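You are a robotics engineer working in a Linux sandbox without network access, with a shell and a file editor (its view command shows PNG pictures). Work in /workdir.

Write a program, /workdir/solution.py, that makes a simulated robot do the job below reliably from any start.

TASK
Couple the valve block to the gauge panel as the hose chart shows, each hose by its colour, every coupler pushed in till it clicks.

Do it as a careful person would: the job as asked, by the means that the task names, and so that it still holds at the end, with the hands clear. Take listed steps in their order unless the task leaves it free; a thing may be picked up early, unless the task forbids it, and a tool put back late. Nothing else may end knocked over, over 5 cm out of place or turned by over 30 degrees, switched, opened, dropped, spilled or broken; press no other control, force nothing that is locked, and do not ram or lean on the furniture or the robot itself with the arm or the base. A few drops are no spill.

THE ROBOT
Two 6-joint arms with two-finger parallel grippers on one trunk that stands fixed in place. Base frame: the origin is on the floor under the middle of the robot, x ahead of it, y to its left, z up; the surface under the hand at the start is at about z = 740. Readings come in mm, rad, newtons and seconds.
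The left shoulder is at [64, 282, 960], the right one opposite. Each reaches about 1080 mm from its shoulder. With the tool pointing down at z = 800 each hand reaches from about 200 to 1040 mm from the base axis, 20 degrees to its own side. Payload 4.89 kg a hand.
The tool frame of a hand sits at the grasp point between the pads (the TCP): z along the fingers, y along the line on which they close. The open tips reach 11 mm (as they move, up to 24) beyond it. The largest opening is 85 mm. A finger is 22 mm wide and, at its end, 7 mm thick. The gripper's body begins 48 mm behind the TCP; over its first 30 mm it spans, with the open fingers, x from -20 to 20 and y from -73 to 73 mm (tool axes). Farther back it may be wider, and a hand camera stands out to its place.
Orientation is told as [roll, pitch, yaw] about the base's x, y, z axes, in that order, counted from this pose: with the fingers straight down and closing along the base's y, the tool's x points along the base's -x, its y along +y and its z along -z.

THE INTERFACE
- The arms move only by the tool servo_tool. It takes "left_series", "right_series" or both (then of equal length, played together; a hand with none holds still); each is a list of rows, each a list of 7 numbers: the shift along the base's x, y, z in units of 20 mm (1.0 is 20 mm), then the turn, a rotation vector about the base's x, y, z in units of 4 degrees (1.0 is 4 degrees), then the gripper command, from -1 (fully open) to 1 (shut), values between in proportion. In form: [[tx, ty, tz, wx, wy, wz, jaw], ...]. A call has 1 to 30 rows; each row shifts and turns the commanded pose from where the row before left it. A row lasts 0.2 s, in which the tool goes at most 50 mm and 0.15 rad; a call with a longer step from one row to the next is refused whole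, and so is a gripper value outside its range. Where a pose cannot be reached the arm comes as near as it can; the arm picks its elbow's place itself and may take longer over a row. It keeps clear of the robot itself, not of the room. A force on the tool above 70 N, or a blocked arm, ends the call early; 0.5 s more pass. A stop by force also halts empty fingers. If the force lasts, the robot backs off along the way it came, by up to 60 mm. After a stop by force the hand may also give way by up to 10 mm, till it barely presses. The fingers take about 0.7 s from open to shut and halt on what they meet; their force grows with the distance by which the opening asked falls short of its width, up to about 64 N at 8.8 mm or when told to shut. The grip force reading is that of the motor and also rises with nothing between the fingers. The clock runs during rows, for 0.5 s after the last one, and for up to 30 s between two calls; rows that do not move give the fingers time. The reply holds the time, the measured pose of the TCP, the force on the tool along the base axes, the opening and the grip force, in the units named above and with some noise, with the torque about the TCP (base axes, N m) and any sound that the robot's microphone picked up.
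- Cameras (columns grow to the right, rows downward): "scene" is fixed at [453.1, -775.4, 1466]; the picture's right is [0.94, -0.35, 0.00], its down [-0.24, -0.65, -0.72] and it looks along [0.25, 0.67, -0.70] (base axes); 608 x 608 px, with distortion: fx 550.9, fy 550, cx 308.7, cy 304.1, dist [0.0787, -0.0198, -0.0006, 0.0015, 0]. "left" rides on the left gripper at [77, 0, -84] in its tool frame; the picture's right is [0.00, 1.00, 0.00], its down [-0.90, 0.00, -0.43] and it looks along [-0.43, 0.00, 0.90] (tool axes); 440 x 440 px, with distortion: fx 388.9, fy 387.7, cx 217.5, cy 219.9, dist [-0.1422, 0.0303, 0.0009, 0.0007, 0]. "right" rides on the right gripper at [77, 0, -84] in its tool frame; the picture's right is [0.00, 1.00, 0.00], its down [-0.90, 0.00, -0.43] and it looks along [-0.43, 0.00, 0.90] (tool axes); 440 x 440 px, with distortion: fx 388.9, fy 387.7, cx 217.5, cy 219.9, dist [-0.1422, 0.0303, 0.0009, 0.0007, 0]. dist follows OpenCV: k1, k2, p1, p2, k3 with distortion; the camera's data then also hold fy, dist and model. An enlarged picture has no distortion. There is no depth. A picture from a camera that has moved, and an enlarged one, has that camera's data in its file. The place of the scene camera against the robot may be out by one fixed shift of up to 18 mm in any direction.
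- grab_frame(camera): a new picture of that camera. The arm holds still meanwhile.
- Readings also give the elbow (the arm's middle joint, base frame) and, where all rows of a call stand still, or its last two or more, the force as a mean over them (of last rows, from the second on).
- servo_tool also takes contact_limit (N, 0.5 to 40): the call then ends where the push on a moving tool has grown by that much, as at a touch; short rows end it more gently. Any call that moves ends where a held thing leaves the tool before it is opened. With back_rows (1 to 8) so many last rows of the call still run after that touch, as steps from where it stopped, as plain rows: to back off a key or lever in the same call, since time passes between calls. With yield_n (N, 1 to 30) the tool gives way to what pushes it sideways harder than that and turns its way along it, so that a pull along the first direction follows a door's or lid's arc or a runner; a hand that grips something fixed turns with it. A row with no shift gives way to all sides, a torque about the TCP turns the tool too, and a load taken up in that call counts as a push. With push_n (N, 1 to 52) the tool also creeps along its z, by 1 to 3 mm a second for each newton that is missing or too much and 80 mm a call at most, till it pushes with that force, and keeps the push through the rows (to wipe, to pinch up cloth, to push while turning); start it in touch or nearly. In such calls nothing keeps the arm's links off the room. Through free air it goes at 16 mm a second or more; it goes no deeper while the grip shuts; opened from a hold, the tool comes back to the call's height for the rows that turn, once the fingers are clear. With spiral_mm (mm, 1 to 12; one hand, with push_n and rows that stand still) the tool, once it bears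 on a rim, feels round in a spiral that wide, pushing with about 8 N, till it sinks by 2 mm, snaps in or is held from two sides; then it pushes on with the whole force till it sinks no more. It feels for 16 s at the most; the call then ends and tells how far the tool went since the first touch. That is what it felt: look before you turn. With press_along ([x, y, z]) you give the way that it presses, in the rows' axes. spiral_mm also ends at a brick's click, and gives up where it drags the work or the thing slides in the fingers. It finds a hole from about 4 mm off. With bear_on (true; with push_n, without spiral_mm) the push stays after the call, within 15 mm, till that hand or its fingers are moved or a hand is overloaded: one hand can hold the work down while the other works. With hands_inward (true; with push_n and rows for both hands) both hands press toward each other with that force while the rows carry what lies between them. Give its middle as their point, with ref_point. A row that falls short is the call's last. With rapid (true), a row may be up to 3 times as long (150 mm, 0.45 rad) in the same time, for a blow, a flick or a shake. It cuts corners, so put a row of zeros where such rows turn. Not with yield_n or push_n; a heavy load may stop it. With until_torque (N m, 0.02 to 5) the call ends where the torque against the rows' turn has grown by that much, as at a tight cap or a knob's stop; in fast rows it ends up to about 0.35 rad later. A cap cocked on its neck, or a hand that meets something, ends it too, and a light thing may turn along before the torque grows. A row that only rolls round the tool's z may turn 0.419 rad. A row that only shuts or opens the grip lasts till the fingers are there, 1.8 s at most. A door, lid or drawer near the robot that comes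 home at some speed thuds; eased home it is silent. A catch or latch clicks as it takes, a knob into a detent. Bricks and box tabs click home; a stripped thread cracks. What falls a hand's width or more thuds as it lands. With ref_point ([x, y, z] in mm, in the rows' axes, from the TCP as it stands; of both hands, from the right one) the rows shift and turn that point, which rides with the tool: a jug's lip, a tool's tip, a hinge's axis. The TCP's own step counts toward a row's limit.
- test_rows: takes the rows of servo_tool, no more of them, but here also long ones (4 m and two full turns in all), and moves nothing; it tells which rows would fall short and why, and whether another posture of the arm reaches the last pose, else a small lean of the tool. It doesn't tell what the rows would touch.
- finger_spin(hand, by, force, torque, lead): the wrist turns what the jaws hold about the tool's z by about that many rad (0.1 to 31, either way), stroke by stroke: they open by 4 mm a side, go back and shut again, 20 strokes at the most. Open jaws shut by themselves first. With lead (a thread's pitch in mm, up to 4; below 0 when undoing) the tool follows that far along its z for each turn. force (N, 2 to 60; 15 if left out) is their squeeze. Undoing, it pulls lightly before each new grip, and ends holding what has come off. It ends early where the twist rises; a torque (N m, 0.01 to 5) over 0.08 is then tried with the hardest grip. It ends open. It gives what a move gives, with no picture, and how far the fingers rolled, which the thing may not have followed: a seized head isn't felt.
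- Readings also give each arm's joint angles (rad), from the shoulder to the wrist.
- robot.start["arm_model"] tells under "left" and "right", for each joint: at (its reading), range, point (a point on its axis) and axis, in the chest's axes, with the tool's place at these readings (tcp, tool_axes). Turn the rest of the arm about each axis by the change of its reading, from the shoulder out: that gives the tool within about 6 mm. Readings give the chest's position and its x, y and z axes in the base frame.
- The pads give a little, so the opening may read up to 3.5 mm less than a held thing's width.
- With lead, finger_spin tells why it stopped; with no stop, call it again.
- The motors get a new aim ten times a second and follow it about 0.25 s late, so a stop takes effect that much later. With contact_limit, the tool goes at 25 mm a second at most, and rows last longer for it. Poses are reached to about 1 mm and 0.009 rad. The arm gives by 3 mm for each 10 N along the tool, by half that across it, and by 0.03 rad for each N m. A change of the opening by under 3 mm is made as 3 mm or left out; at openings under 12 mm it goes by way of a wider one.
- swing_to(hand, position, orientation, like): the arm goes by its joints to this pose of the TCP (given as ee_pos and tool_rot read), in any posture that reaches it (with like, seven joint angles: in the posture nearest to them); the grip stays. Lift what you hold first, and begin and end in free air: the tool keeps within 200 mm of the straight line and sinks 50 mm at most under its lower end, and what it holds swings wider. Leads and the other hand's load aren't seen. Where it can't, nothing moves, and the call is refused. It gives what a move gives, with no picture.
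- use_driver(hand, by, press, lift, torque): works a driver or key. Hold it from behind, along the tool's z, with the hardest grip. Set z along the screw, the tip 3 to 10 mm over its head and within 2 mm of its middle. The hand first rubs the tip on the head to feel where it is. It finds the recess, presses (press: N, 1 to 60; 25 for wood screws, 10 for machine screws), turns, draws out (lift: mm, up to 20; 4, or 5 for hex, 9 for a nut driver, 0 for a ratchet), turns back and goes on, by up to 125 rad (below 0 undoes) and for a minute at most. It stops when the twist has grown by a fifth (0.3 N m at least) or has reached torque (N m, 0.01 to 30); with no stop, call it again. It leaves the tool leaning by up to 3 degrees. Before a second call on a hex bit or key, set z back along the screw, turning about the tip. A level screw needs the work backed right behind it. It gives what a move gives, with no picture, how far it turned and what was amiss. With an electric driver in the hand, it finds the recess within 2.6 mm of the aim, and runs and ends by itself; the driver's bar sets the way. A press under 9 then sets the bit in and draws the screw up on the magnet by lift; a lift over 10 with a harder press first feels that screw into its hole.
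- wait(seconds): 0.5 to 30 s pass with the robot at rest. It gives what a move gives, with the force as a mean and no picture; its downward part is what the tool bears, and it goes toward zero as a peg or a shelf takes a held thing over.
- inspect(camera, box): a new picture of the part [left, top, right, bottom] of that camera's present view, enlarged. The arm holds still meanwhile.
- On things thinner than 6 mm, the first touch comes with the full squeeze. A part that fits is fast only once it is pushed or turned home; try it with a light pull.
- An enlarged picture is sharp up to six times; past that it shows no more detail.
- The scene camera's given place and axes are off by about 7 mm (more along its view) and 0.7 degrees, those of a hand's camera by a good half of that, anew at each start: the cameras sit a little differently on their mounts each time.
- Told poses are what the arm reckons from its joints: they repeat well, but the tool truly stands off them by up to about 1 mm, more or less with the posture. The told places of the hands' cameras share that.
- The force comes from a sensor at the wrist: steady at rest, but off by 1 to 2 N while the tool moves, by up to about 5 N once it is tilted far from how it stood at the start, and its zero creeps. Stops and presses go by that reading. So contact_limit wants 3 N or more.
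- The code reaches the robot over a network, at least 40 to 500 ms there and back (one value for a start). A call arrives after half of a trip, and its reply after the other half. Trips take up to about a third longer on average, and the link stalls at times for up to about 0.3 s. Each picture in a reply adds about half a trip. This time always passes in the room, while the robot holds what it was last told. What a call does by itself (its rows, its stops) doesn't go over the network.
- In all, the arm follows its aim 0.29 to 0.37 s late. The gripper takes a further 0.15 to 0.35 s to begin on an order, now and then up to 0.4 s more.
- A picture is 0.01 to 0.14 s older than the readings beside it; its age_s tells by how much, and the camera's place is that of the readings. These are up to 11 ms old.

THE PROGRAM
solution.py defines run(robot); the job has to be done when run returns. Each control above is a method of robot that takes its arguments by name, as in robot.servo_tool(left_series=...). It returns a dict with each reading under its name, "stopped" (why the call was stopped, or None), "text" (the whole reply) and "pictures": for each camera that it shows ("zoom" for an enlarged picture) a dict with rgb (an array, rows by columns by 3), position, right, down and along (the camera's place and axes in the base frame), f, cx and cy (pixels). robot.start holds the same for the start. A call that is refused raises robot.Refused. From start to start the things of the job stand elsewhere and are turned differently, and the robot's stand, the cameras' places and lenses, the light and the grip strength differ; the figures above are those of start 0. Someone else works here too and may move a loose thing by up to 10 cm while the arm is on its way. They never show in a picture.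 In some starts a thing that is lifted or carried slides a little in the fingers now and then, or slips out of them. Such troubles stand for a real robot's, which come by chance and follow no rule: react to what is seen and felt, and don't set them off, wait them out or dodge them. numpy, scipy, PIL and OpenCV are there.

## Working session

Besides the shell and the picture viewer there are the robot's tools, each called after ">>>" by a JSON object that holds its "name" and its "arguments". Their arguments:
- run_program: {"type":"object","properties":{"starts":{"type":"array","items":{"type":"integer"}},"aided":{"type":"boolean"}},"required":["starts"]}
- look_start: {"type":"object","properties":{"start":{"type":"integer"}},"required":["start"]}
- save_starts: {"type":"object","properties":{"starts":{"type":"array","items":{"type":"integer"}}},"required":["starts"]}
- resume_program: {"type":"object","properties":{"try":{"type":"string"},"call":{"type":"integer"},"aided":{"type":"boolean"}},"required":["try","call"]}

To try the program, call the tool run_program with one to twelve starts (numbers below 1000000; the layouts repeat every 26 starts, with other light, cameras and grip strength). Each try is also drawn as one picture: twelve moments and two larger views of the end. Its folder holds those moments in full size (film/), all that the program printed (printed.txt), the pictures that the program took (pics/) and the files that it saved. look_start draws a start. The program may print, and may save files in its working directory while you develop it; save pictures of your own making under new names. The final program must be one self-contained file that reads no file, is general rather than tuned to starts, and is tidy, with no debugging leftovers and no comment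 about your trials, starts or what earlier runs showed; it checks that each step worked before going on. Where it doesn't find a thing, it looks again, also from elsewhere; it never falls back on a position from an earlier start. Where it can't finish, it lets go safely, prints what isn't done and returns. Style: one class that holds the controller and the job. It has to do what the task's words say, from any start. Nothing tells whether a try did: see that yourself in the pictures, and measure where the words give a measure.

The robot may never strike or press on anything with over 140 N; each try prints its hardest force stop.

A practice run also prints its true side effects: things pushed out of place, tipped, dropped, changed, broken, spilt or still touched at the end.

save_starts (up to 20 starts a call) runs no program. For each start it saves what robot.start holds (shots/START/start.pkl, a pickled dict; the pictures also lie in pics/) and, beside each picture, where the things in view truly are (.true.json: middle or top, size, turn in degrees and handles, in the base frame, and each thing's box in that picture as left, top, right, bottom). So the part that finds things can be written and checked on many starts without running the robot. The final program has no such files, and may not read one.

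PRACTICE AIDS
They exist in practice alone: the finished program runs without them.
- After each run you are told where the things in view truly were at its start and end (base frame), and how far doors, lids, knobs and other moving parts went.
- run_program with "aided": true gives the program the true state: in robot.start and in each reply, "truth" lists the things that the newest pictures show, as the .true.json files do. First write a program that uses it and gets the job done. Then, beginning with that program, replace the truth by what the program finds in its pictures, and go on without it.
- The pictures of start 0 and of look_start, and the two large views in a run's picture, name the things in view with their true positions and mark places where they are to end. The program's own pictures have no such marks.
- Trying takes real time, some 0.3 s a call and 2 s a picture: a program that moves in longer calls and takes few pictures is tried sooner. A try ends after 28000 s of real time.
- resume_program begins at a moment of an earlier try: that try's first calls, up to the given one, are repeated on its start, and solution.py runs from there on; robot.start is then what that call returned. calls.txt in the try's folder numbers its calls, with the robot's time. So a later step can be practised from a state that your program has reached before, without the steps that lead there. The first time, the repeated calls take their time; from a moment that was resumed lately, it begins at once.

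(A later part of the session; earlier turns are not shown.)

```bash
cd /workdir && cp solution_final_v6b.py solution.py && grep -v " \. \[\|set_jaws\|< work_on\|hang \|sleeve_front\|held_side\|swinging\|enter_bore" $(ls -d runs/*_start178 | tail -1)/log.txt | cut -c1-170
```

```text
1107.4 c0 v0  > press_home left (1 1) [884.6 150.4 823.8] -10.0 57.0
1128.0 c13 v0      HEARD snap
1131.2 c14 v0    < rock_down 46.4 cpu 0.05
1145.7 c18 v0    < stays_home False cpu 0.01
1145.7 c18 v0    > draw_out left (1 1) -10.0 57.0 5.0
1153.0 c24 v0      HEARD pop
Trouble: the coupler came up again at port 2
1166.1 c26 v0  > recover
1170.8 c28 v0  > work_on green
1170.8 c28 v0    > clear_port left (1 1)
1202.7 c35 v0      < lift_hose False cpu 0.05
1232.3 c43 v0      < lift_hose True cpu 0.06
1232.3 c44 v0  > work_on green
1232.3 c44 v0    > plug left (1 1)
1244.8 c49 v1      inhand [0.2 0.5 1.2] 3 w 16.1
1258.2 c56 v1      > press_home left (1 1) [885.1 150.2 822.6] -10 57.0
1262.6 c60 v1          HEARD snap
1267.5 c62 v1        < rock_down 18.9 cpu 0.01
1272.2 c68 v2  truth [886. 151. 804.]
1272.2 c68 v2  ['red hose to port 3', 'red hose to port P', 'blue hose to port 1', 'blue hose to port T']
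1272.2 c68 v2  RECHECK (0 3)
1272.2 c68 v2  > work_on green
1272.2 c68 v2    > press_again (0 3)
1283.8 c71 v2      > press_home left (0 3) [747.9  45.8 825.1] 0 50
1301.0 c81 v2        < rock_down 43.1 cpu 0.03
1315.4 c85 v2        < stays_home False cpu 0.01
1315.4 c85 v2        > draw_out left (0 3) 0 50 5.0
1327.8 c94 v2          HEARD pop
Trouble: the coupler did not click at port B
1339.7 c96 v2  > recover
1339.7 c96 v2  > work_on green
1339.7 c96 v2    > plug left (0 3)
1343.4 c99 v3      inhand [12.7  0.6 -0.9] 3 w 16.1
1360.0 c104 v3        !! ['the left tool went since the first touch: [-5.4, -2.7, -7.7]', 'stopped in row 2 (left hand): it sank and bears again, or is held from two side
1364.3 c108 v3      > sweep_mouth left [730.5  45.8 838.4] 0 -40.0 [1. 0. 0.]
1395.2 c118 v3        !! ['the left tool went since the first touch: [-4.9, 4.1, -2.3]']
1396.5 c119 v3      > sweep_mouth left [730.5  45.8 838.4] 0 -40.0 [0. 1. 0.]
1415.4 c129 v3        !! ['the left tool went since the first touch: [-5.2, -0.6, -5.7]', 'stopped in row 2 (left hand): it sank and bears again, or is held from two side
Trouble: the bore of port B was not found
1428.2 c135 v3  > recover
1428.2 c135 v3  > work_on green
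1428.2 c135 v3    > lay_down left
1446.2 c140 v3  > work_on green
1501.5 c169 v13      err [-2.8 -1.6 -0.6] 50.9 66
1501.5 c169 v13      rig [-76. 217.  13.] 8 -10
1501.5 c169 v13    < examine {green [671.2 286.4 753.4] -9.5 7.9 2.3 False} cpu 0.98
1501.5 c169 v13    > pick left {green [671.2 286.4 753.4] -9.5 7.9 2.3 False} 35
1518.2 c177 v14  > work_on green
1518.2 c177 v14    > clear_port left (0 3)
1550.0 c184 v14      < lift_hose False cpu 0.03
1577.3 c190 v14      < lift_hose False cpu 0.04
1577.3 c191 v14  > work_on green
1577.3 c191 v14    > plug left (0 3)
1588.3 c196 v15      inhand [-13.8   0.8  -1. ] 13 w 17.2
1598.8 c201 v15      > sweep_mouth left [729.1  45.8 844.9] 0 -55.0 [1. 0. 0.]
1611.3 c208 v15      > sweep_mouth left [729.1  45.8 844.9] 0 -55.0 [0. 1. 0.]
Trouble: the bore of port B was not found
1632.6 c217 v15  > recover
1632.6 c217 v15  > work_on green
1632.6 c217 v15    > lay_down left
1650.7 c222 v15  > work_on green
1661.7 c224 v15    HEARD thud
1676.6 c235 v21      err [ 1.6 -0.5  0.6] -179.8 90
1676.6 c235 v21      rig [ 47. 260.   8.] -164 0
1676.6 c235 v21    < examine {green [793.6 329.5 748.6] 0.00 -163.8 -0.80 True} cpu 0.82
1707.7 c249 v25    > unplug (1 1)
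1715.2 c252 v25      > draw_out left (1 1) -10 50 1.00
1724.0 c258 v25        HEARD pop
1736.6 c261 v25  > work_on green
1736.6 c261 v25    > hoist left
1779.4 c267 v27      < find_rider None cpu 0.05
1779.4 c267 v27    < hoist (green [677.  314.  900.6]) cpu 0.14
1779.4 c267 v27    > take_hanging right green [677.  314.  900.6]
1793.3 c283 v36      hangfit (-60.5 -6.0) [-0.8  0.4 -2.5] [-105.1  214.2  156.4] 29
1793.3 c283 v36      < hanging_grasp None cpu 0.01
Trouble: the hanging end of the green hose was not within reach
1793.3 c284 v36  > recover
1797.3 c286 v36  > work_on green
1797.3 c286 v36    > hoist left
1821.9 c293 v38      < find_rider None cpu 0.05
1821.9 c293 v38    < hoist (green [677.  314.  900.6]) cpu 0.12
1821.9 c293 v38    > take_hanging right green [677.  314.  900.6]
1829.1 c305 v45      hangfit (-60.2 -54.9) [-1.4  0.2 -1.6] [-115.9  254.2  157.4] 29
1829.1 c305 v45      < hanging_grasp (([622.5 306.4 909.9] 41.9 -36.4 29.6) 57.0) cpu 0.02
1843.5 c311 v45  > work_on green
1843.5 c311 v45    > plug right (1 1)
1848.9 c314 v46      inhand [-2.4  0.2  0.4] 0 w 16.1
1861.2 c321 v46      > press_home right (1 1) [885.8 150.1 821.7] 0 57.0
1875.3 c330 v46          HEARD snap
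1880.2 c332 v46        < rock_down 28.6 cpu 0.05
1884.8 c336 v46  > work_on green
1884.8 c336 v46    > clear_port left (0 3)
1925.3 c344 v46      < lift_hose False cpu 0.03
1954.2 c350 v46      < lift_hose False cpu 0.03
1954.2 c351 v46  > work_on green
1954.2 c351 v46    > plug left (0 3)
1965.3 c356 v47      inhand [0.8 0.3 1. ] 3 w 16.1
1977.5 c363 v47      > press_home left (0 3) [747.9  46.4 832.1] 0 50
2002.3 c377 v47        < rock_down 52.2 cpu 0.06
2002.3 c377 v47        > draw_out left (0 3) 0 50 5.0
Trouble: the coupler did not click at port B
2022.7 c386 v47  > recover
2022.7 c386 v47  > work_on green
2022.7 c386 v47    > clear_port left (0 3)
2052.2 c392 v47      < lift_hose False cpu 0.03
2079.4 c398 v47      < lift_hose False cpu 0.03
2079.4 c399 v47  > work_on green
2079.4 c399 v47    > plug left (0 3)
2090.6 c404 v48      inhand [0.3 0.  0.5] 1 w 16.1
2100.0 c410 v48      > press_home left (0 3) [747.9  46.6 830.5] 0 50
2104.7 c414 v48          HEARD snap
2109.6 c416 v48        < rock_down 19.4 cpu 0.01
2114.5 c420 v48  RECHECK (0 2)
2114.5 c420 v48  > work_on yellow
2114.5 c420 v48    > press_again (0 2)
2117.6 c422 v48      > press_home left (0 2) [747.6  91.8 825.1] 0 50
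2132.8 c431 v48        < rock_down 40.0 cpu 0.03
2147.5 c435 v48        < stays_home True cpu 0.03
2151.9 c439 v48  RECHECK (1 1)
2151.9 c439 v48  > work_on green
2151.9 c439 v48    > press_again (1 1)
2155.5 c441 v48      > press_home left (1 1) [885.2 150.7 817.1] -10 50
2180.2 c455 v48        < rock_down 54.3 cpu 0.07
2194.9 c459 v48        < stays_home False cpu 0.03
2194.9 c459 v48        > draw_out left (1 1) -10 50 5.0
2205.4 c467 v48          HEARD pop
Trouble: the left hand is caught
2260.2 c477 v48  > recover
2260.2 c477 v48  > work_on green
2260.2 c477 v48    > clear_port left (1 1)
2262.2 c478 v48      !! ["stopped in row 3 (left hand): the force on the tool changed by as much as was asked; the commanded pose now lies on the row's line, as far along
Trouble: the left arm could not go on
2262.2 c479 v48  > recover
2262.2 c479 v48  > work_on green
2262.2 c479 v48    > plug left (1 1)
2264.3 c480 v48      !! ["stopped in row 3 (left hand): the force on the tool changed by as much as was asked; the commanded pose now lies on the row's line, as far along
Trouble: the left arm could not go on
2264.3 c481 v48  > recover
2264.3 c481 v48  > work_on green
2264.3 c481 v48    > plug left (1 1)
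2266.2 c482 v48      !! ["stopped in row 3 (left hand): the force on the tool changed by as much as was asked; the commanded pose now lies on the row's line, as far along
Trouble: the left arm could not go on
2266.2 c483 v48  > recover
2266.2 c483 v48  > work_on green
2266.2 c483 v48    > plug left (1 1)
2268.3 c484 v48      !! ["stopped in row 3 (left hand): the force on the tool changed by as much as was asked; the commanded pose now lies on the row's line, as far along
Trouble: the left arm could not go on
2268.3 c485 v48  > recover
2268.3 c485 v48  > work_on green
2268.3 c485 v48    > plug left (1 1)
2270.3 c486 v48      !! ["stopped in row 3 (left hand): the force on the tool changed by as much as was asked; the commanded pose now lies on the row's line, as far along
Trouble: the left arm could not go on
2270.3 c487 v48  > recover
2270.3 c487 v48  > work_on green
2270.3 c487 v48    > plug left (1 1)
2272.2 c488 v48      !! ["stopped in row 3 (left hand): the force on the tool changed by as much as was asked; the commanded pose now lies on the row's line, as far along
Trouble: the left arm could not go on
2272.2 c489 v48  > recover
2272.2 c489 v48  > work_on green
2272.2 c489 v48    > plug left (1 1)
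2274.2 c490 v48      !! ["stopped in row 3 (left hand): the force on the tool changed by as much as was asked; the commanded pose now lies on the row's line, as far along
Trouble: the left arm could not go on
2274.2 c491 v48  > recover
2274.2 c491 v48  > work_on green
2274.2 c491 v48    > plug left (1 1)
2276.2 c492 v48      !! ["stopped in row 3 (left hand): the force on the tool changed by as much as was asked; the commanded pose now lies on the row's line, as far along
Trouble: the left arm could not go on
2276.2 c493 v48  > recover
2276.2 c493 v48  > work_on green
2276.2 c493 v48    > plug left (1 1)
2278.2 c494 v48      !! ["stopped in row 3 (left hand): the force on the tool changed by as much as was asked; the commanded pose now lies on the row's line, as far along
Trouble: the left arm could not go on
2278.2 c495 v48  > recover
2278.2 c495 v48  > work_on green
2278.2 c495 v48    > plug left (1 1)
2280.2 c496 v48      !! ["stopped in row 3 (left hand): the force on the tool changed by as much as was asked; the commanded pose now lies on the row's line, as far along
Trouble: the left arm could not go on
2280.2 c497 v48  > recover
2280.2 c497 v48  > work_on green
2280.2 c497 v48    > plug left (1 1)
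2282.4 c498 v48      !! ["stopped in row 3 (left hand): the force on the tool changed by as much as was asked; the commanded pose now lies on the row's line, as far along
Trouble: the left arm could not go on
2282.4 c499 v48  > recover
2282.4 c499 v48  > work_on green
2282.4 c499 v48    > plug left (1 1)
2284.5 c500 v48      !! ["stopped in row 2 (left hand): the force on the tool changed by as much as was asked; the commanded pose now lies on the row's line, as far along
Trouble: the left arm could not go on
2284.5 c501 v48  > recover
2284.5 c501 v48  > work_on green
2284.5 c501 v48    > plug left (1 1)
2286.5 c502 v48      !! ["stopped in row 3 (left hand): the force on the tool changed by as much as was asked; the commanded pose now lies on the row's line, as far along
Trouble: the left arm could not go on
2286.5 c503 v48  > recover
2286.5 c503 v48  > work_on green
2286.5 c503 v48    > plug left (1 1)
2288.4 c504 v48      !! ["stopped in row 3 (left hand): the force on the tool changed by as much as was asked; the commanded pose now lies on the row's line, as far along
Trouble: the left arm could not go on
2288.4 c505 v48  > recover
2288.4 c505 v48  > work_on green
2288.4 c505 v48    > plug left (1 1)
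2290.4 c506 v48      !! ["stopped in row 3 (left hand): the force on the tool changed by as much as was asked; the commanded pose now lies on the row's line, as far along
Trouble: the left arm could not go on
2290.4 c507 v48  > recover
2290.4 c507 v48  > lay_down left
2290.4 c508 v48    HEARD pop
2298.2 c508 v48    !! ['heard: pop', "stopped in row 9 (left hand): the force on the tool changed by as much as was asked; the commanded pose now lies on the row's line, 
Trouble: the left arm could not go on
2298.2 c508 v48  > recover
2303.2 c510 v48  RECHECK (0 5)
2303.2 c510 v48  > work_on orange
2303.2 c510 v48    > press_again (0 5)
2327.5 c513 v48      > press_home right (0 5) [747.9 -45.4 822.7] 0 50
2342.6 c522 v48        < rock_down 39.1 cpu 0.03
2357.7 c526 v48        < stays_home False cpu 0.02
2357.7 c526 v48        > draw_out right (0 5) 0 50 5.0
2367.1 c533 v48          HEARD pop
Trouble: the coupler did not click at port L
2377.5 c535 v48  > recover
2377.5 c535 v48  > work_on orange
2377.5 c535 v48    > plug right (0 5)
2393.2 c545 v49      > press_home right (0 5) [747.9 -45.7 829.7] 0 50
2401.5 c551 v49          HEARD snap
2406.5 c553 v49        < rock_down 23.9 cpu 0.02
2410.7 c557 v49  RECHECK (1 3)
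2410.7 c557 v49  > work_on orange
2410.7 c557 v49    > press_again (1 3)
2427.4 c561 v49      > press_home left (1 3) [885.9  42.7 817.1] -50 50
2444.5 c571 v49        < rock_down 40.2 cpu 0.05
2444.5 c571 v49        > draw_out left (1 3) -50 50 5.0
Trouble: the grip on the orange coupler was 9.2 mm wide
2450.3 c575 v49  > recover
2454.2 c577 v49  > work_on orange
2454.2 c577 v49    > press_again (1 3)
2466.4 c580 v49      > press_home left (1 3) [885.9  42.7 817.1] -50 50
2486.0 c591 v49        < rock_down 44.0 cpu 0.06
2486.0 c591 v49        > draw_out left (1 3) -50 50 5.0
Trouble: the grip on the orange coupler was 9.2 mm wide
2491.6 c595 v49  > recover
2495.7 c597 v49  > work_on orange
2495.7 c597 v49    > press_again (1 3)
2508.2 c600 v49      > press_home left (1 3) [885.9  42.7 817.1] -50 50
2529.3 c612 v49        < rock_down 48.9 cpu 0.06
2529.3 c612 v49        > draw_out left (1 3) -50 50 5.0
Trouble: the grip on the orange coupler was 8.8 mm wide
2534.2 c616 v49  > recover
2538.3 c618 v49  > work_on orange
2538.3 c618 v49    > press_again (1 3)
2550.9 c621 v49      > press_home left (1 3) [885.9  42.7 817.1] -50 50
2573.8 c634 v49        < rock_down 53.2 cpu 0.07
2588.4 c638 v49        < stays_home True cpu 0.04
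2616.9 c656 v55  doubtful {(0, 2)}
2616.9 c656 v55  ['red hose to port 3', 'red hose to port P', 'yellow hose to port A', 'green hose to port 2', 'blue hose to port 1', 'blue hose to port T']
2622.5 c658 v55  END
```

```bash
cd /workdir; cmp solution.py solution_final_v6b.py && echo "solution = v6b"; f=runs/039_start178/log.txt; for r in "1126 1150" "1283 1330" "2128 2150" "2175 2200" "2338 2362" "2427 2451" "2570 2590"; do set -- $r; echo "--- $r"; awk -v a=$1 -v b=$2 '$1>=a && $1<=b' $f | sed 's/  */ /g' | cut -c1-120; done
```

```text
solution = v6b
--- 1126 1150
1126.1 c11 v0 . [-1.6 -0.6 29.5] [-10.1 -34.6] [-4.5 0.4 43.3] 9.2
1128.0 c12 v0 . [-0.3 -0.5 29.4] [-10. -34.8] [-4.6 0.4 45.6] 9.2
1128.0 c13 v0 HEARD snap
1129.9 c13 v0 . [-1.2 -0.5 28.1] [-10. -34.8] [-4.5 0.3 47.4] 9.2
1131.2 c14 v0 . [-0.7 -0.5 28.1] [-10.1 -33.4] [-3. 0. 10.6] 9.2
1131.2 c14 v0 < rock_down 46.4 cpu 0.05
1132.9 c15 v0 . [-0.8 -0.5 28.1] [-10.1 -33.4] [-0.5 0.1 0.8] 24.8
1133.8 c16 v0 . [-1.1 -0.6 23.9] [-10.1 -32.5] [-0.3 0.4 1.2] 24.8
1133.8 c16 v0 swinging
1145.7 c18 v0 . [-1.2 -1. 24.4] [-10.1 -32.5] [-0.5 -1.2 2.4] 16.3
1145.7 c18 v0 < stays_home False cpu 0.01
1145.7 c18 v0 > draw_out left (1 1) -10.0 57.0 5.0
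1147.0 c19 v0 . [-1.2 -0.4 24. ] [-10.1 -32.5] [0. 0.4 1.3] 24.8
1148.7 c20 v0 . [-11.1 2.2 8.1] [-10. -33.] [0.2 0.8 1.1] 24.8
1150.0 c21 v0 . [-11.4 1.7 8.4] [-10. -33.] [ 0.2 -2.4 1.6] 16.8
--- 1283 1330
1283.8 c71 v2 > press_home left (0 3) [747.9 45.8 825.1] 0 50
1284.7 c72 v2 . [-33.4 0.2 59.3] [ -0.2 -40. ] [-0.5 0.2 1. ] 26.4
1286.8 c73 v2 . [ 0.6 -0.1 28.7] [ -0.1 -39.7] [-0.7 0.6 1.7] 26.4
1288.3 c74 v2 . [ 0.6 0.3 28.8] [ -0. -39.7] [-0.8 1.6 2. ] 9.2
1290.2 c75 v2 . [ 0. 0.4 28.8] [ 0.1 -41.1] [-1. 4.8 28.2] 9.2
1292.1 c76 v2 . [ 0.1 0.2 28.6] [ 0.1 -41.3] [-2.1 5. 31.9] 9.2
1294.0 c77 v2 . [ 1. 0.1 27.1] [ 0.2 -41.6] [ 0. 6.7 31.8] 9.2
1295.9 c78 v2 . [ 0.7 0.3 26.8] [ 0.1 -41.5] [-0.6 5.9 36.2] 9.2
1297.8 c79 v2 . [ 0.8 0.4 26.9] [ 0.2 -41.7] [-0.8 7.6 40. ] 9.2
1299.7 c80 v2 . [ 0.8 0.3 26.8] [ 0.3 -41.9] [-1.2 7.1 45.1] 9.2
1301.0 c81 v2 . [ 1. 0.4 26.9] [ 0. -40.4] [-1.5 3.8 6.7] 9.2
1301.0 c81 v2 < rock_down 43.1 cpu 0.03
1302.7 c82 v2 . [ 0.9 0.4 26.8] [ 0. -40.4] [-0.4 0.1 1.3] 24.8
1303.6 c83 v2 . [ 0.8 -0.8 25.1] [ 0.1 -39.7] [-0.8 0.4 0.9] 24.8
1303.6 c83 v2 swinging
1315.4 c85 v2 . [ 0.4 0.1 25.5] [ -0. -39.7] [-2.3 2.9 1.4] 16.1
1315.4 c85 v2 < stays_home False cpu 0.01
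1315.4 c85 v2 > draw_out left (0 3) 0 50 5.0
1316.7 c86 v2 . [ 0.9 -0.7 25.3] [ -0. -39.7] [-0.6 0.5 0.9] 25.2
1318.6 c87 v2 . [-10.6 -0.1 7.1] [ -0. -39.7] [-0.4 1.1 1.5] 25.2
1320.1 c88 v2 . [-10.4 0.2 7.2] [ 0.3 -40.2] [-0.6 1.6 1.8] 16.3
1321.6 c89 v2 . [-10.3 0.2 7.4] [ -0.1 -39.5] [-1.7 0.9 -6.5] 16.3
1323.1 c90 v2 . [-10.6 0.3 7.9] [ -0.2 -38.9] [ -3.4 -0.1 -19.4] 16.3
1324.6 c91 v2 . [-9.6 0. 8.5] [ -0.2 -38.6] [ -2.7 -0.1 -28.5] 16.1
1326.1 c92 v2 . [-9.7 0.7 12.8] [ -0.3 -38.6] [ -3.5 0.5 -29.9] 16.1
1327.8 c93 v2 . [-8.6 0.3 15.7] [ -0.2 -38.7] [ -1.7 1.6 -32.3] 16.1
1327.8 c94 v2 HEARD pop
--- 2128 2150
2129.6 c429 v48 . [-0.1 0.6 26.9] [ 0.4 -41.9] [-3.5 6.3 38.2] 9.2
2131.5 c430 v48 . [ 0.4 0.5 26.8] [ 0.3 -42.1] [-2.8 4. 40.7] 9.2
2132.8 c431 v48 . [ 0.4 0.5 27.1] [ 0.2 -40.3] [-1.9 3.2 5.6] 9.2
2132.8 c431 v48 < rock_down 40.0 cpu 0.03
2134.5 c432 v48 . [ 0.4 0.5 27. ] [ 0.2 -40.3] [-0.7 0.2 0.3] 25.2
2135.4 c433 v48 . [ 0.8 -0.4 25.9] [ 0.2 -39.9] [-0.8 0.9 1.2] 25.2
2135.4 c433 v48 swinging
2147.5 c435 v48 . [ 0.6 0.6 26.8] [ -0.1 -40. ] [-0.6 2.9 2.9] 9.2
2147.5 c435 v48 < stays_home True cpu 0.03
2149.0 c436 v48 . [ 0.5 -0.2 25.9] [ -0.1 -40. ] [-0.3 0.4 0.7] 26.4
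--- 2175 2200
2175.1 c452 v48 . [-1.2 -0.5 26.7] [-10.2 -42.7] [-7.3 2. 46.6] 9.2
2177.0 c453 v48 . [-0.7 -0.5 26.6] [-10.2 -42.7] [-9.1 2.2 51. ] 9.2
2178.9 c454 v48 . [-1. -0.3 26.5] [-10. -43.2] [-8.8 3.1 54.6] 9.2
2180.2 c455 v48 . [-1.3 -0.2 26.8] [-10.2 -40.7] [-5.5 1.4 12.4] 9.2
2180.2 c455 v48 < rock_down 54.3 cpu 0.07
2181.9 c456 v48 . [-1. 0. 26.5] [-10.1 -40.7] [-0.4 0.4 0.5] 25.2
2182.8 c457 v48 . [-0.8 -1. 22.3] [-10.2 -39.8] [-0.9 0.7 0.7] 25.2
2182.8 c457 v48 swinging
2194.9 c459 v48 . [-0.8 -0.6 21.9] [-10. -39.8] [-0.2 1.3 1.5] 16.3
2194.9 c459 v48 < stays_home False cpu 0.03
2194.9 c459 v48 > draw_out left (1 1) -10 50 5.0
2196.2 c460 v48 . [-0.9 -0.7 21.9] [-10. -39.8] [-0.2 -0.4 1. ] 24.8
2197.9 c461 v48 . [-9.7 1.3 6.6] [-10. -39.8] [-0.3 -0.1 1.7] 24.8
2199.4 c462 v48 . [-9.8 1.6 7. ] [ -9.9 -39.8] [-0.8 1.3 1.4] 16.3
--- 2338 2362
2339.6 c520 v48 . [ 0. -0. 27.9] [ -0.1 -41.9] [-0.6 -6.4 36.2] 9.2
2341.5 c521 v48 . [ 0.3 0. 27.6] [ -0.2 -42. ] [-1.9 -7.3 39.3] 9.2
2342.6 c522 v48 . [ 0.2 -0. 27.6] [ 0.1 -40.5] [-0.9 -2.4 5.8] 9.2
2342.6 c522 v48 < rock_down 39.1 cpu 0.03
2344.7 c523 v48 . [ 0.2 -0. 27.6] [ 0.1 -40.5] [-0.9 -1.8 -0.7] 25.2
2345.6 c524 v48 . [-0.3 -0.1 25.5] [ 0.1 -39.6] [-0.5 -1.4 -0.4] 25.2
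2345.6 c524 v48 swinging
2357.7 c526 v48 . [-0.2 -0.1 25.7] [ 0.1 -39.6] [-0.5 -1.6 -0.1] 16.1
2357.7 c526 v48 < stays_home False cpu 0.02
2357.7 c526 v48 > draw_out right (0 5) 0 50 5.0
2359.2 c527 v48 . [-0.2 -0.1 25.7] [ 0.1 -39.6] [-0.6 -1.3 -0.3] 25.6
2361.1 c528 v48 . [-10.6 -0. 6.3] [ 0.1 -39.9] [-1. -1.7 0.2] 25.6
--- 2427 2451
2427.4 c561 v49 > press_home left (1 3) [885.9 42.7 817.1] -50 50
2428.2 c562 v49 . [-21.2 24.1 59. ] [-50. -39.6] [ 0.7 -0.1 0.1] 24.4
2430.3 c563 v49 . [-0.9 3. 35.8] [-50.1 -40.4] [-5.2 5.2 12.1] 25.2
2431.8 c564 v49 . [-0.9 0.3 36.4] [-50.2 -40.7] [-4.5 0.6 13.2] 11.2
2433.7 c565 v49 . [-0.4 0.4 37.7] [-50.4 -42.3] [ -0.1 -10.5 40.3] 9.2
2435.6 c566 v49 . [ 0.5 -0.7 35.8] [-50.5 -42.4] [-1.3 -5.6 39.5] 8.8
2437.5 c567 v49 . [ 1.3 -1.3 34.7] [-50.4 -42.6] [ 0.3 -6. 40.9] 9.2
2439.4 c568 v49 . [ 0.8 -0.9 35. ] [-50.4 -42.8] [-0.7 -4.5 45.3] 9.2
2441.3 c569 v49 . [ 1.4 -1.2 34.4] [-50.6 -43. ] [-1.1 -6.7 49.7] 8.8
2443.2 c570 v49 . [ 1.1 -1.1 34.4] [-50.6 -43.2] [-2.6 -6.2 53.4] 8.8
2444.5 c571 v49 . [ 0.9 -1.1 34.8] [-50.4 -41.5] [-1.5 -4.2 21.1] 8.8
2444.5 c571 v49 < rock_down 40.2 cpu 0.05
2444.5 c571 v49 > draw_out left (1 3) -50 50 5.0
2447.1 c572 v49 . [-0.8 -0.4 38. ] [-50.3 -42.2] [-1.8 0.4 -0.1] 24.8
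2448.2 c573 v49 . [-0.6 1.5 32.3] [-50.3 -41.4] [-1.8 0.4 3.4] 25.2
2450.3 c574 v49 . [-0.2 0.5 33.5] [-50.3 -41.8] [ 0.3 -0.9 3.8] 9.2
2450.3 c575 v49 > recover
--- 2570 2590
2570.6 c632 v49 . [-0.7 1.2 28.2] [-50.2 -42.3] [-6.5 -1.7 52. ] 9.2
2572.5 c633 v49 . [-0.4 0.9 28.1] [-50.3 -42.4] [-4.6 -3. 54.8] 9.2
2573.8 c634 v49 . [-0.8 1.1 28.4] [-50.1 -40.5] [-2.9 0.7 12.9] 8.8
2573.8 c634 v49 < rock_down 53.2 cpu 0.07
2575.5 c635 v49 . [-0.8 1.7 28.6] [-50. -40.7] [0.6 2.4 1.6] 25.2
2576.4 c636 v49 . [-1.9 0.7 25.3] [-50. -39.3] [-0.1 1.9 3.6] 25.6
2576.4 c636 v49 swinging
2588.4 c638 v49 . [-1.7 0.8 27.6] [-50.1 -39.4] [0. 3. 7.9] 9.2
2588.4 c638 v49 < stays_home True cpu 0.04
```

```bash
cd /workdir && ls && cmp solution.py solution_final_v6b.py; wc -l core.py solution_final_v6b.py && cat exp.py && cat mkx.py
```

```text
ba.py
bad.pkl
base.py
bias.py
cam.py
core.py
core_tmp.py
core_v1.py
core_v2.py
core_v2b.py
core_v3.py
core_v4a.py
core_v4b.py
core_v4c.py
core_v4d.py
core_v5a.py
core_v6a.py
core_v6b.py
dev.py
ds.pkl
ds.py
e1.py
e2.py
e_data.py
ed10.py
ed11.py
ed12.py
ed13.py
ed14.py
ed15.py
ed16.py
ed17.py
ed18.py
ed19.py
ed4.py
ed5.py
ed6.py
ed7.py
ed8.py
ed9.py
edlib.py
endv.py
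ex1.py
ex2.py
ex3.py
ex4.py
ex5.py
exp.py
fake.py
ft.pkl
mkx.py
mo.py
mont.py
picks.pkl
pics
pr.sh
recon.py
runs
sc.py
shots
sm.py
solution.py
solution_final_v6b.py
start0
t.py
t1.py
t10.py
t11.py
t12.py
t13.py
t14.py
t15.py
t16.py
t17.py
t18.py
t19.py
t2.py
t20.py
t21.py
t21.txt
t22.py
t23.py
t24.py
t25.py
t26.py
t27.py
t28.py
t29.py
t3.py
t30.py
t4.py
t5.py
t6.py
t7.py
t8.py
t9.py
tr.py
tr2.py
v
vw.py
x1.py
x2.py
x3.py
  1603 core.py
  1577 solution_final_v6b.py
  3180 total
def setup(robot):
    j=resumed(robot)
    j.standing={p:c for c in ('orange','yellow','black') for p in j.chart[c]}; j.standing[(VALVE,3)]='green'
    j.clicked=set(j.standing); j.busy='left'; j.parked=set()
    return j
def green(j):
    j.picture('left'); j.scene()
    j.log('truth',*[np.array(x['centre']) for x in j.state.get('truth') or [] if x['name']=='green coupler'])
for _n in ('stays_home','lift_hose','rock_down'): traced(_n)
def run(robot):
    j=setup(robot); port=(GAUGE,1); hand='left'
    try:
        j.standing[port]='green'; j.balks[port]=3
        j.attempt(j.press_home,hand,port,j.point(hand,TOE)-2*UP,-10.0,57.0)
        j.connect('green'); green(j); j.log(str(j.undone()))
        for p in ((0,3),(0,2),(1,1),(0,5),(1,3)):
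            j.log('RECHECK',p); j.clicked.discard(p); j.connect(j.standing[p])
        j.check_ports(); j.log(str(j.undone())); j.park('left'); j.park('right')
    except Exception: print(traceback.format_exc())
    j.log('END')
CAP=4000
# usage: mkx.py state.pkl exp.py  -> solution.py with embedded state
import sys,pickle,base64,zlib
v,s,t=pickle.load(open(sys.argv[1],'rb'))
st=pickle.load(open('/workdir/shots/%d/start.pkl'%(int(sys.argv[1].split('start')[1].split('/')[0])%26),'rb'))
import numpy as np
def plain(o):
    if isinstance(o,np.ndarray): return 'np.array(%r)'%o.tolist()
    if isinstance(o,dict): return '{'+', '.join('%r: %s'%(k,plain(x)) for k,x in o.items())+'}'
    if isinstance(o,set): return 'set(%s)'%plain(list(o))
    if isinstance(o,(list,)): return '['+', '.join(plain(x) for x in o)+']'
    if isinstance(o,(tuple,)): return '('+''.join(plain(x)+', ' for x in o)+')'
    if isinstance(o,np.generic): return repr(o.item())
    return repr(o)
dev=open('dev.py').read().split('def run(robot)')[0]
open('solution.py','w').write(open('core.py').read()+dev+'\nSAVED='+plain(s)+'\nARM='+repr(st['arm_model'])+'''
def resumed(robot):
    np.set_printoptions(suppress=True,precision=1,linewidth=200)
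    robot.start.setdefault('arm_model',ARM)
    j=Dev(robot); j.__dict__.update(SAVED); j.held=j.held or dict.fromkeys(HANDS); j.balks=Counter(j.balks)
    for h in HANDS: j.opening[h]=0.0 if j.state[h+'_grasp_force']>20 else j.state[h+'_width']
    return j
'''+open(sys.argv[2]).read())
```

```bash
cd /workdir && diff solution_final_v6b.py core.py
```

```text
61a62
> EASY_PUSH = 36.0                        # a click that takes more may have come with a hose under the sleeve
1306,1308c1307,1312
<     def clear_port(self, hand, port):
<         """Pinch a hose that may hang low over a port, and lift it away; the other hand waits aside with its coupler."""
<         mouth = self.port_place(port, hand)
---
>     def clear_port(self, holder, port):
>         """Pinch a hose that may hang low over a port, and lift it away.
> 
>         The free hand does that while the other waits aside; where it cannot reach, the other lays its coupler down for it.
>         """
>         hand = OTHER[holder]
1310,1317c1314,1331
<         self.carry(OTHER[hand], *self.beside(OTHER[hand], mouth))
<         for yaw in SIDE[hand] * np.array([-80.0, -10.0]):
<             for pitch in (-10.0, -25.0):
<                 place = mouth + 5.0 * UP - self.attitude(yaw, pitch) @ (HEEL + TOE) / 2
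<                 if self.reaches(hand, place + 100.0 * UP, yaw, pitch) and self.clearance(hand, place, yaw, pitch) > 0.0:
<                     if self.lift_hose(hand, place, yaw, pitch, (-30.0, 30.0)[self.balks[port] % 2]):
<                         return
<                     break
---
>         if self.pinch_poses(hand, port):
>             self.carry(holder, *self.beside(holder, self.port_place(port)))
>         elif self.balks[port] > 2:
>             self.lay_down(holder)
>             hand = holder
>         for pose in self.pinch_poses(hand, port):
>             if self.lift_hose(hand, *pose, (-30.0, 30.0)[self.balks[port] % 2]):
>                 return
> 
>     def pinch_poses(self, hand, port):
>         """Poses in reach that have the fingertips just over a port, closing in one direction and in another."""
>         poses = {}
>         for yaw, pitch in itertools.product(SIDE[hand] * np.array([-75.0, -10.0]), (-10.0, -25.0, -40.0)):
>             axes = self.attitude(yaw, pitch)
>             place = self.port_place(port, hand) + max(5.0, 1.0 - TOE[0] * axes[2, 0]) * UP - axes @ (HEEL + TOE) / 2
>             if self.reaches(hand, place + 30.0 * UP, yaw, pitch) and self.clearance(hand, place, yaw, pitch) > -1.0:
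>                 poses.setdefault(yaw, (place, yaw, pitch))
>         return list(poses.values())
1375,1378c1389,1392
<         home = self.point(hand, TOE)[2] < self.port_place(port, hand)[2] + SLEEVE + 2.0
<         if width < 13.5:
<             self.rock_down(hand, yaw, PUSHES[min(self.balks[port], len(PUSHES) - 1)])
<         if self.heard_click() or (home and 7.5 < self.state[hand + "_width"] < 13.5):
---
>         push = self.rock_down(hand, yaw, PUSHES[min(self.balks[port], len(PUSHES) - 1)]) if width < 13.5 else 0.0
>         clicked, gap = self.heard_click(), self.point(hand, TOE)[2] - self.port_place(port, hand)[2] - SLEEVE
>         down = clicked or (gap < 0.8 and 7.5 < self.state[hand + "_width"] < 13.5)
>         if (clicked and push < EASY_PUSH) or (down and self.stays_home(hand, yaw, lean - 90.0)):
1384c1398,1406
<         raise Trouble(f"no click at port {self.port_name(port)}")
---
>         raise Trouble(f"the coupler {'came up again' if clicked else 'did not click'} at port {self.port_name(port)}")
> 
>     def stays_home(self, hand, yaw, pitch):
>         """Let go of a coupler that has gone down, and feel whether it stays there; a hose pinched under it lifts it."""
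>         place = self.pose(hand)[0]
>         self.set_jaws(hand, AJAR - 3.0)
>         self.go(hand, place + 1.5 * UP, yaw, pitch)
>         self.pause(10.0)
>         return self.set_jaws(hand, 0.0) < 13.0
1387c1409,1412
<         """Push on a coupler's shoulder till it has clicked, or with this force at most; rocking it, so that it cannot wedge."""
---
>         """Push on a coupler's shoulder till it has clicked, or with this force at most; gives the push that it took.
> 
>         The hand rocks the coupler meanwhile, so that it cannot wedge.
>         """
1389c1414
<         phase, clicked = np.linspace(0.0, np.pi, 7)[:, None], False
---
>         phase, clicked, hardest = np.linspace(0.0, np.pi, 7)[:, None], False, 0.0
1395c1420
<             clicked = self.heard_click()
---
>             clicked, hardest = self.heard_click(), max(push, hardest)
1401a1427
>         return hardest
1440a1467
>         self.clicked.discard(port)
1453d1479
<                     self.clicked.discard(port)
1502c1528
<                 self.clear_port(OTHER[holders[0]], pairs[0][1])
---
>                 self.clear_port(*pairs[0])
1540,1542c1566,1568
<     def connect(self, colour, steps):
<         """Couple both ends of a hose, in so many steps at the most."""
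<         for _ in range(steps):
---
>     def connect(self, colour):
>         """Couple both ends of a hose, unless that takes too many steps."""
>         for _ in range(16):
1559c1585
<                 self.connect(colour, 16)
---
>                 self.connect(colour)
1561,1562c1587,1588
<             for port in set(self.standing) - self.clicked:
<                 self.connect(self.standing[port], 1)
---
>             for colour in {colour for port, colour in self.standing.items() if port not in self.clicked}:
>                 self.connect(colour)
```

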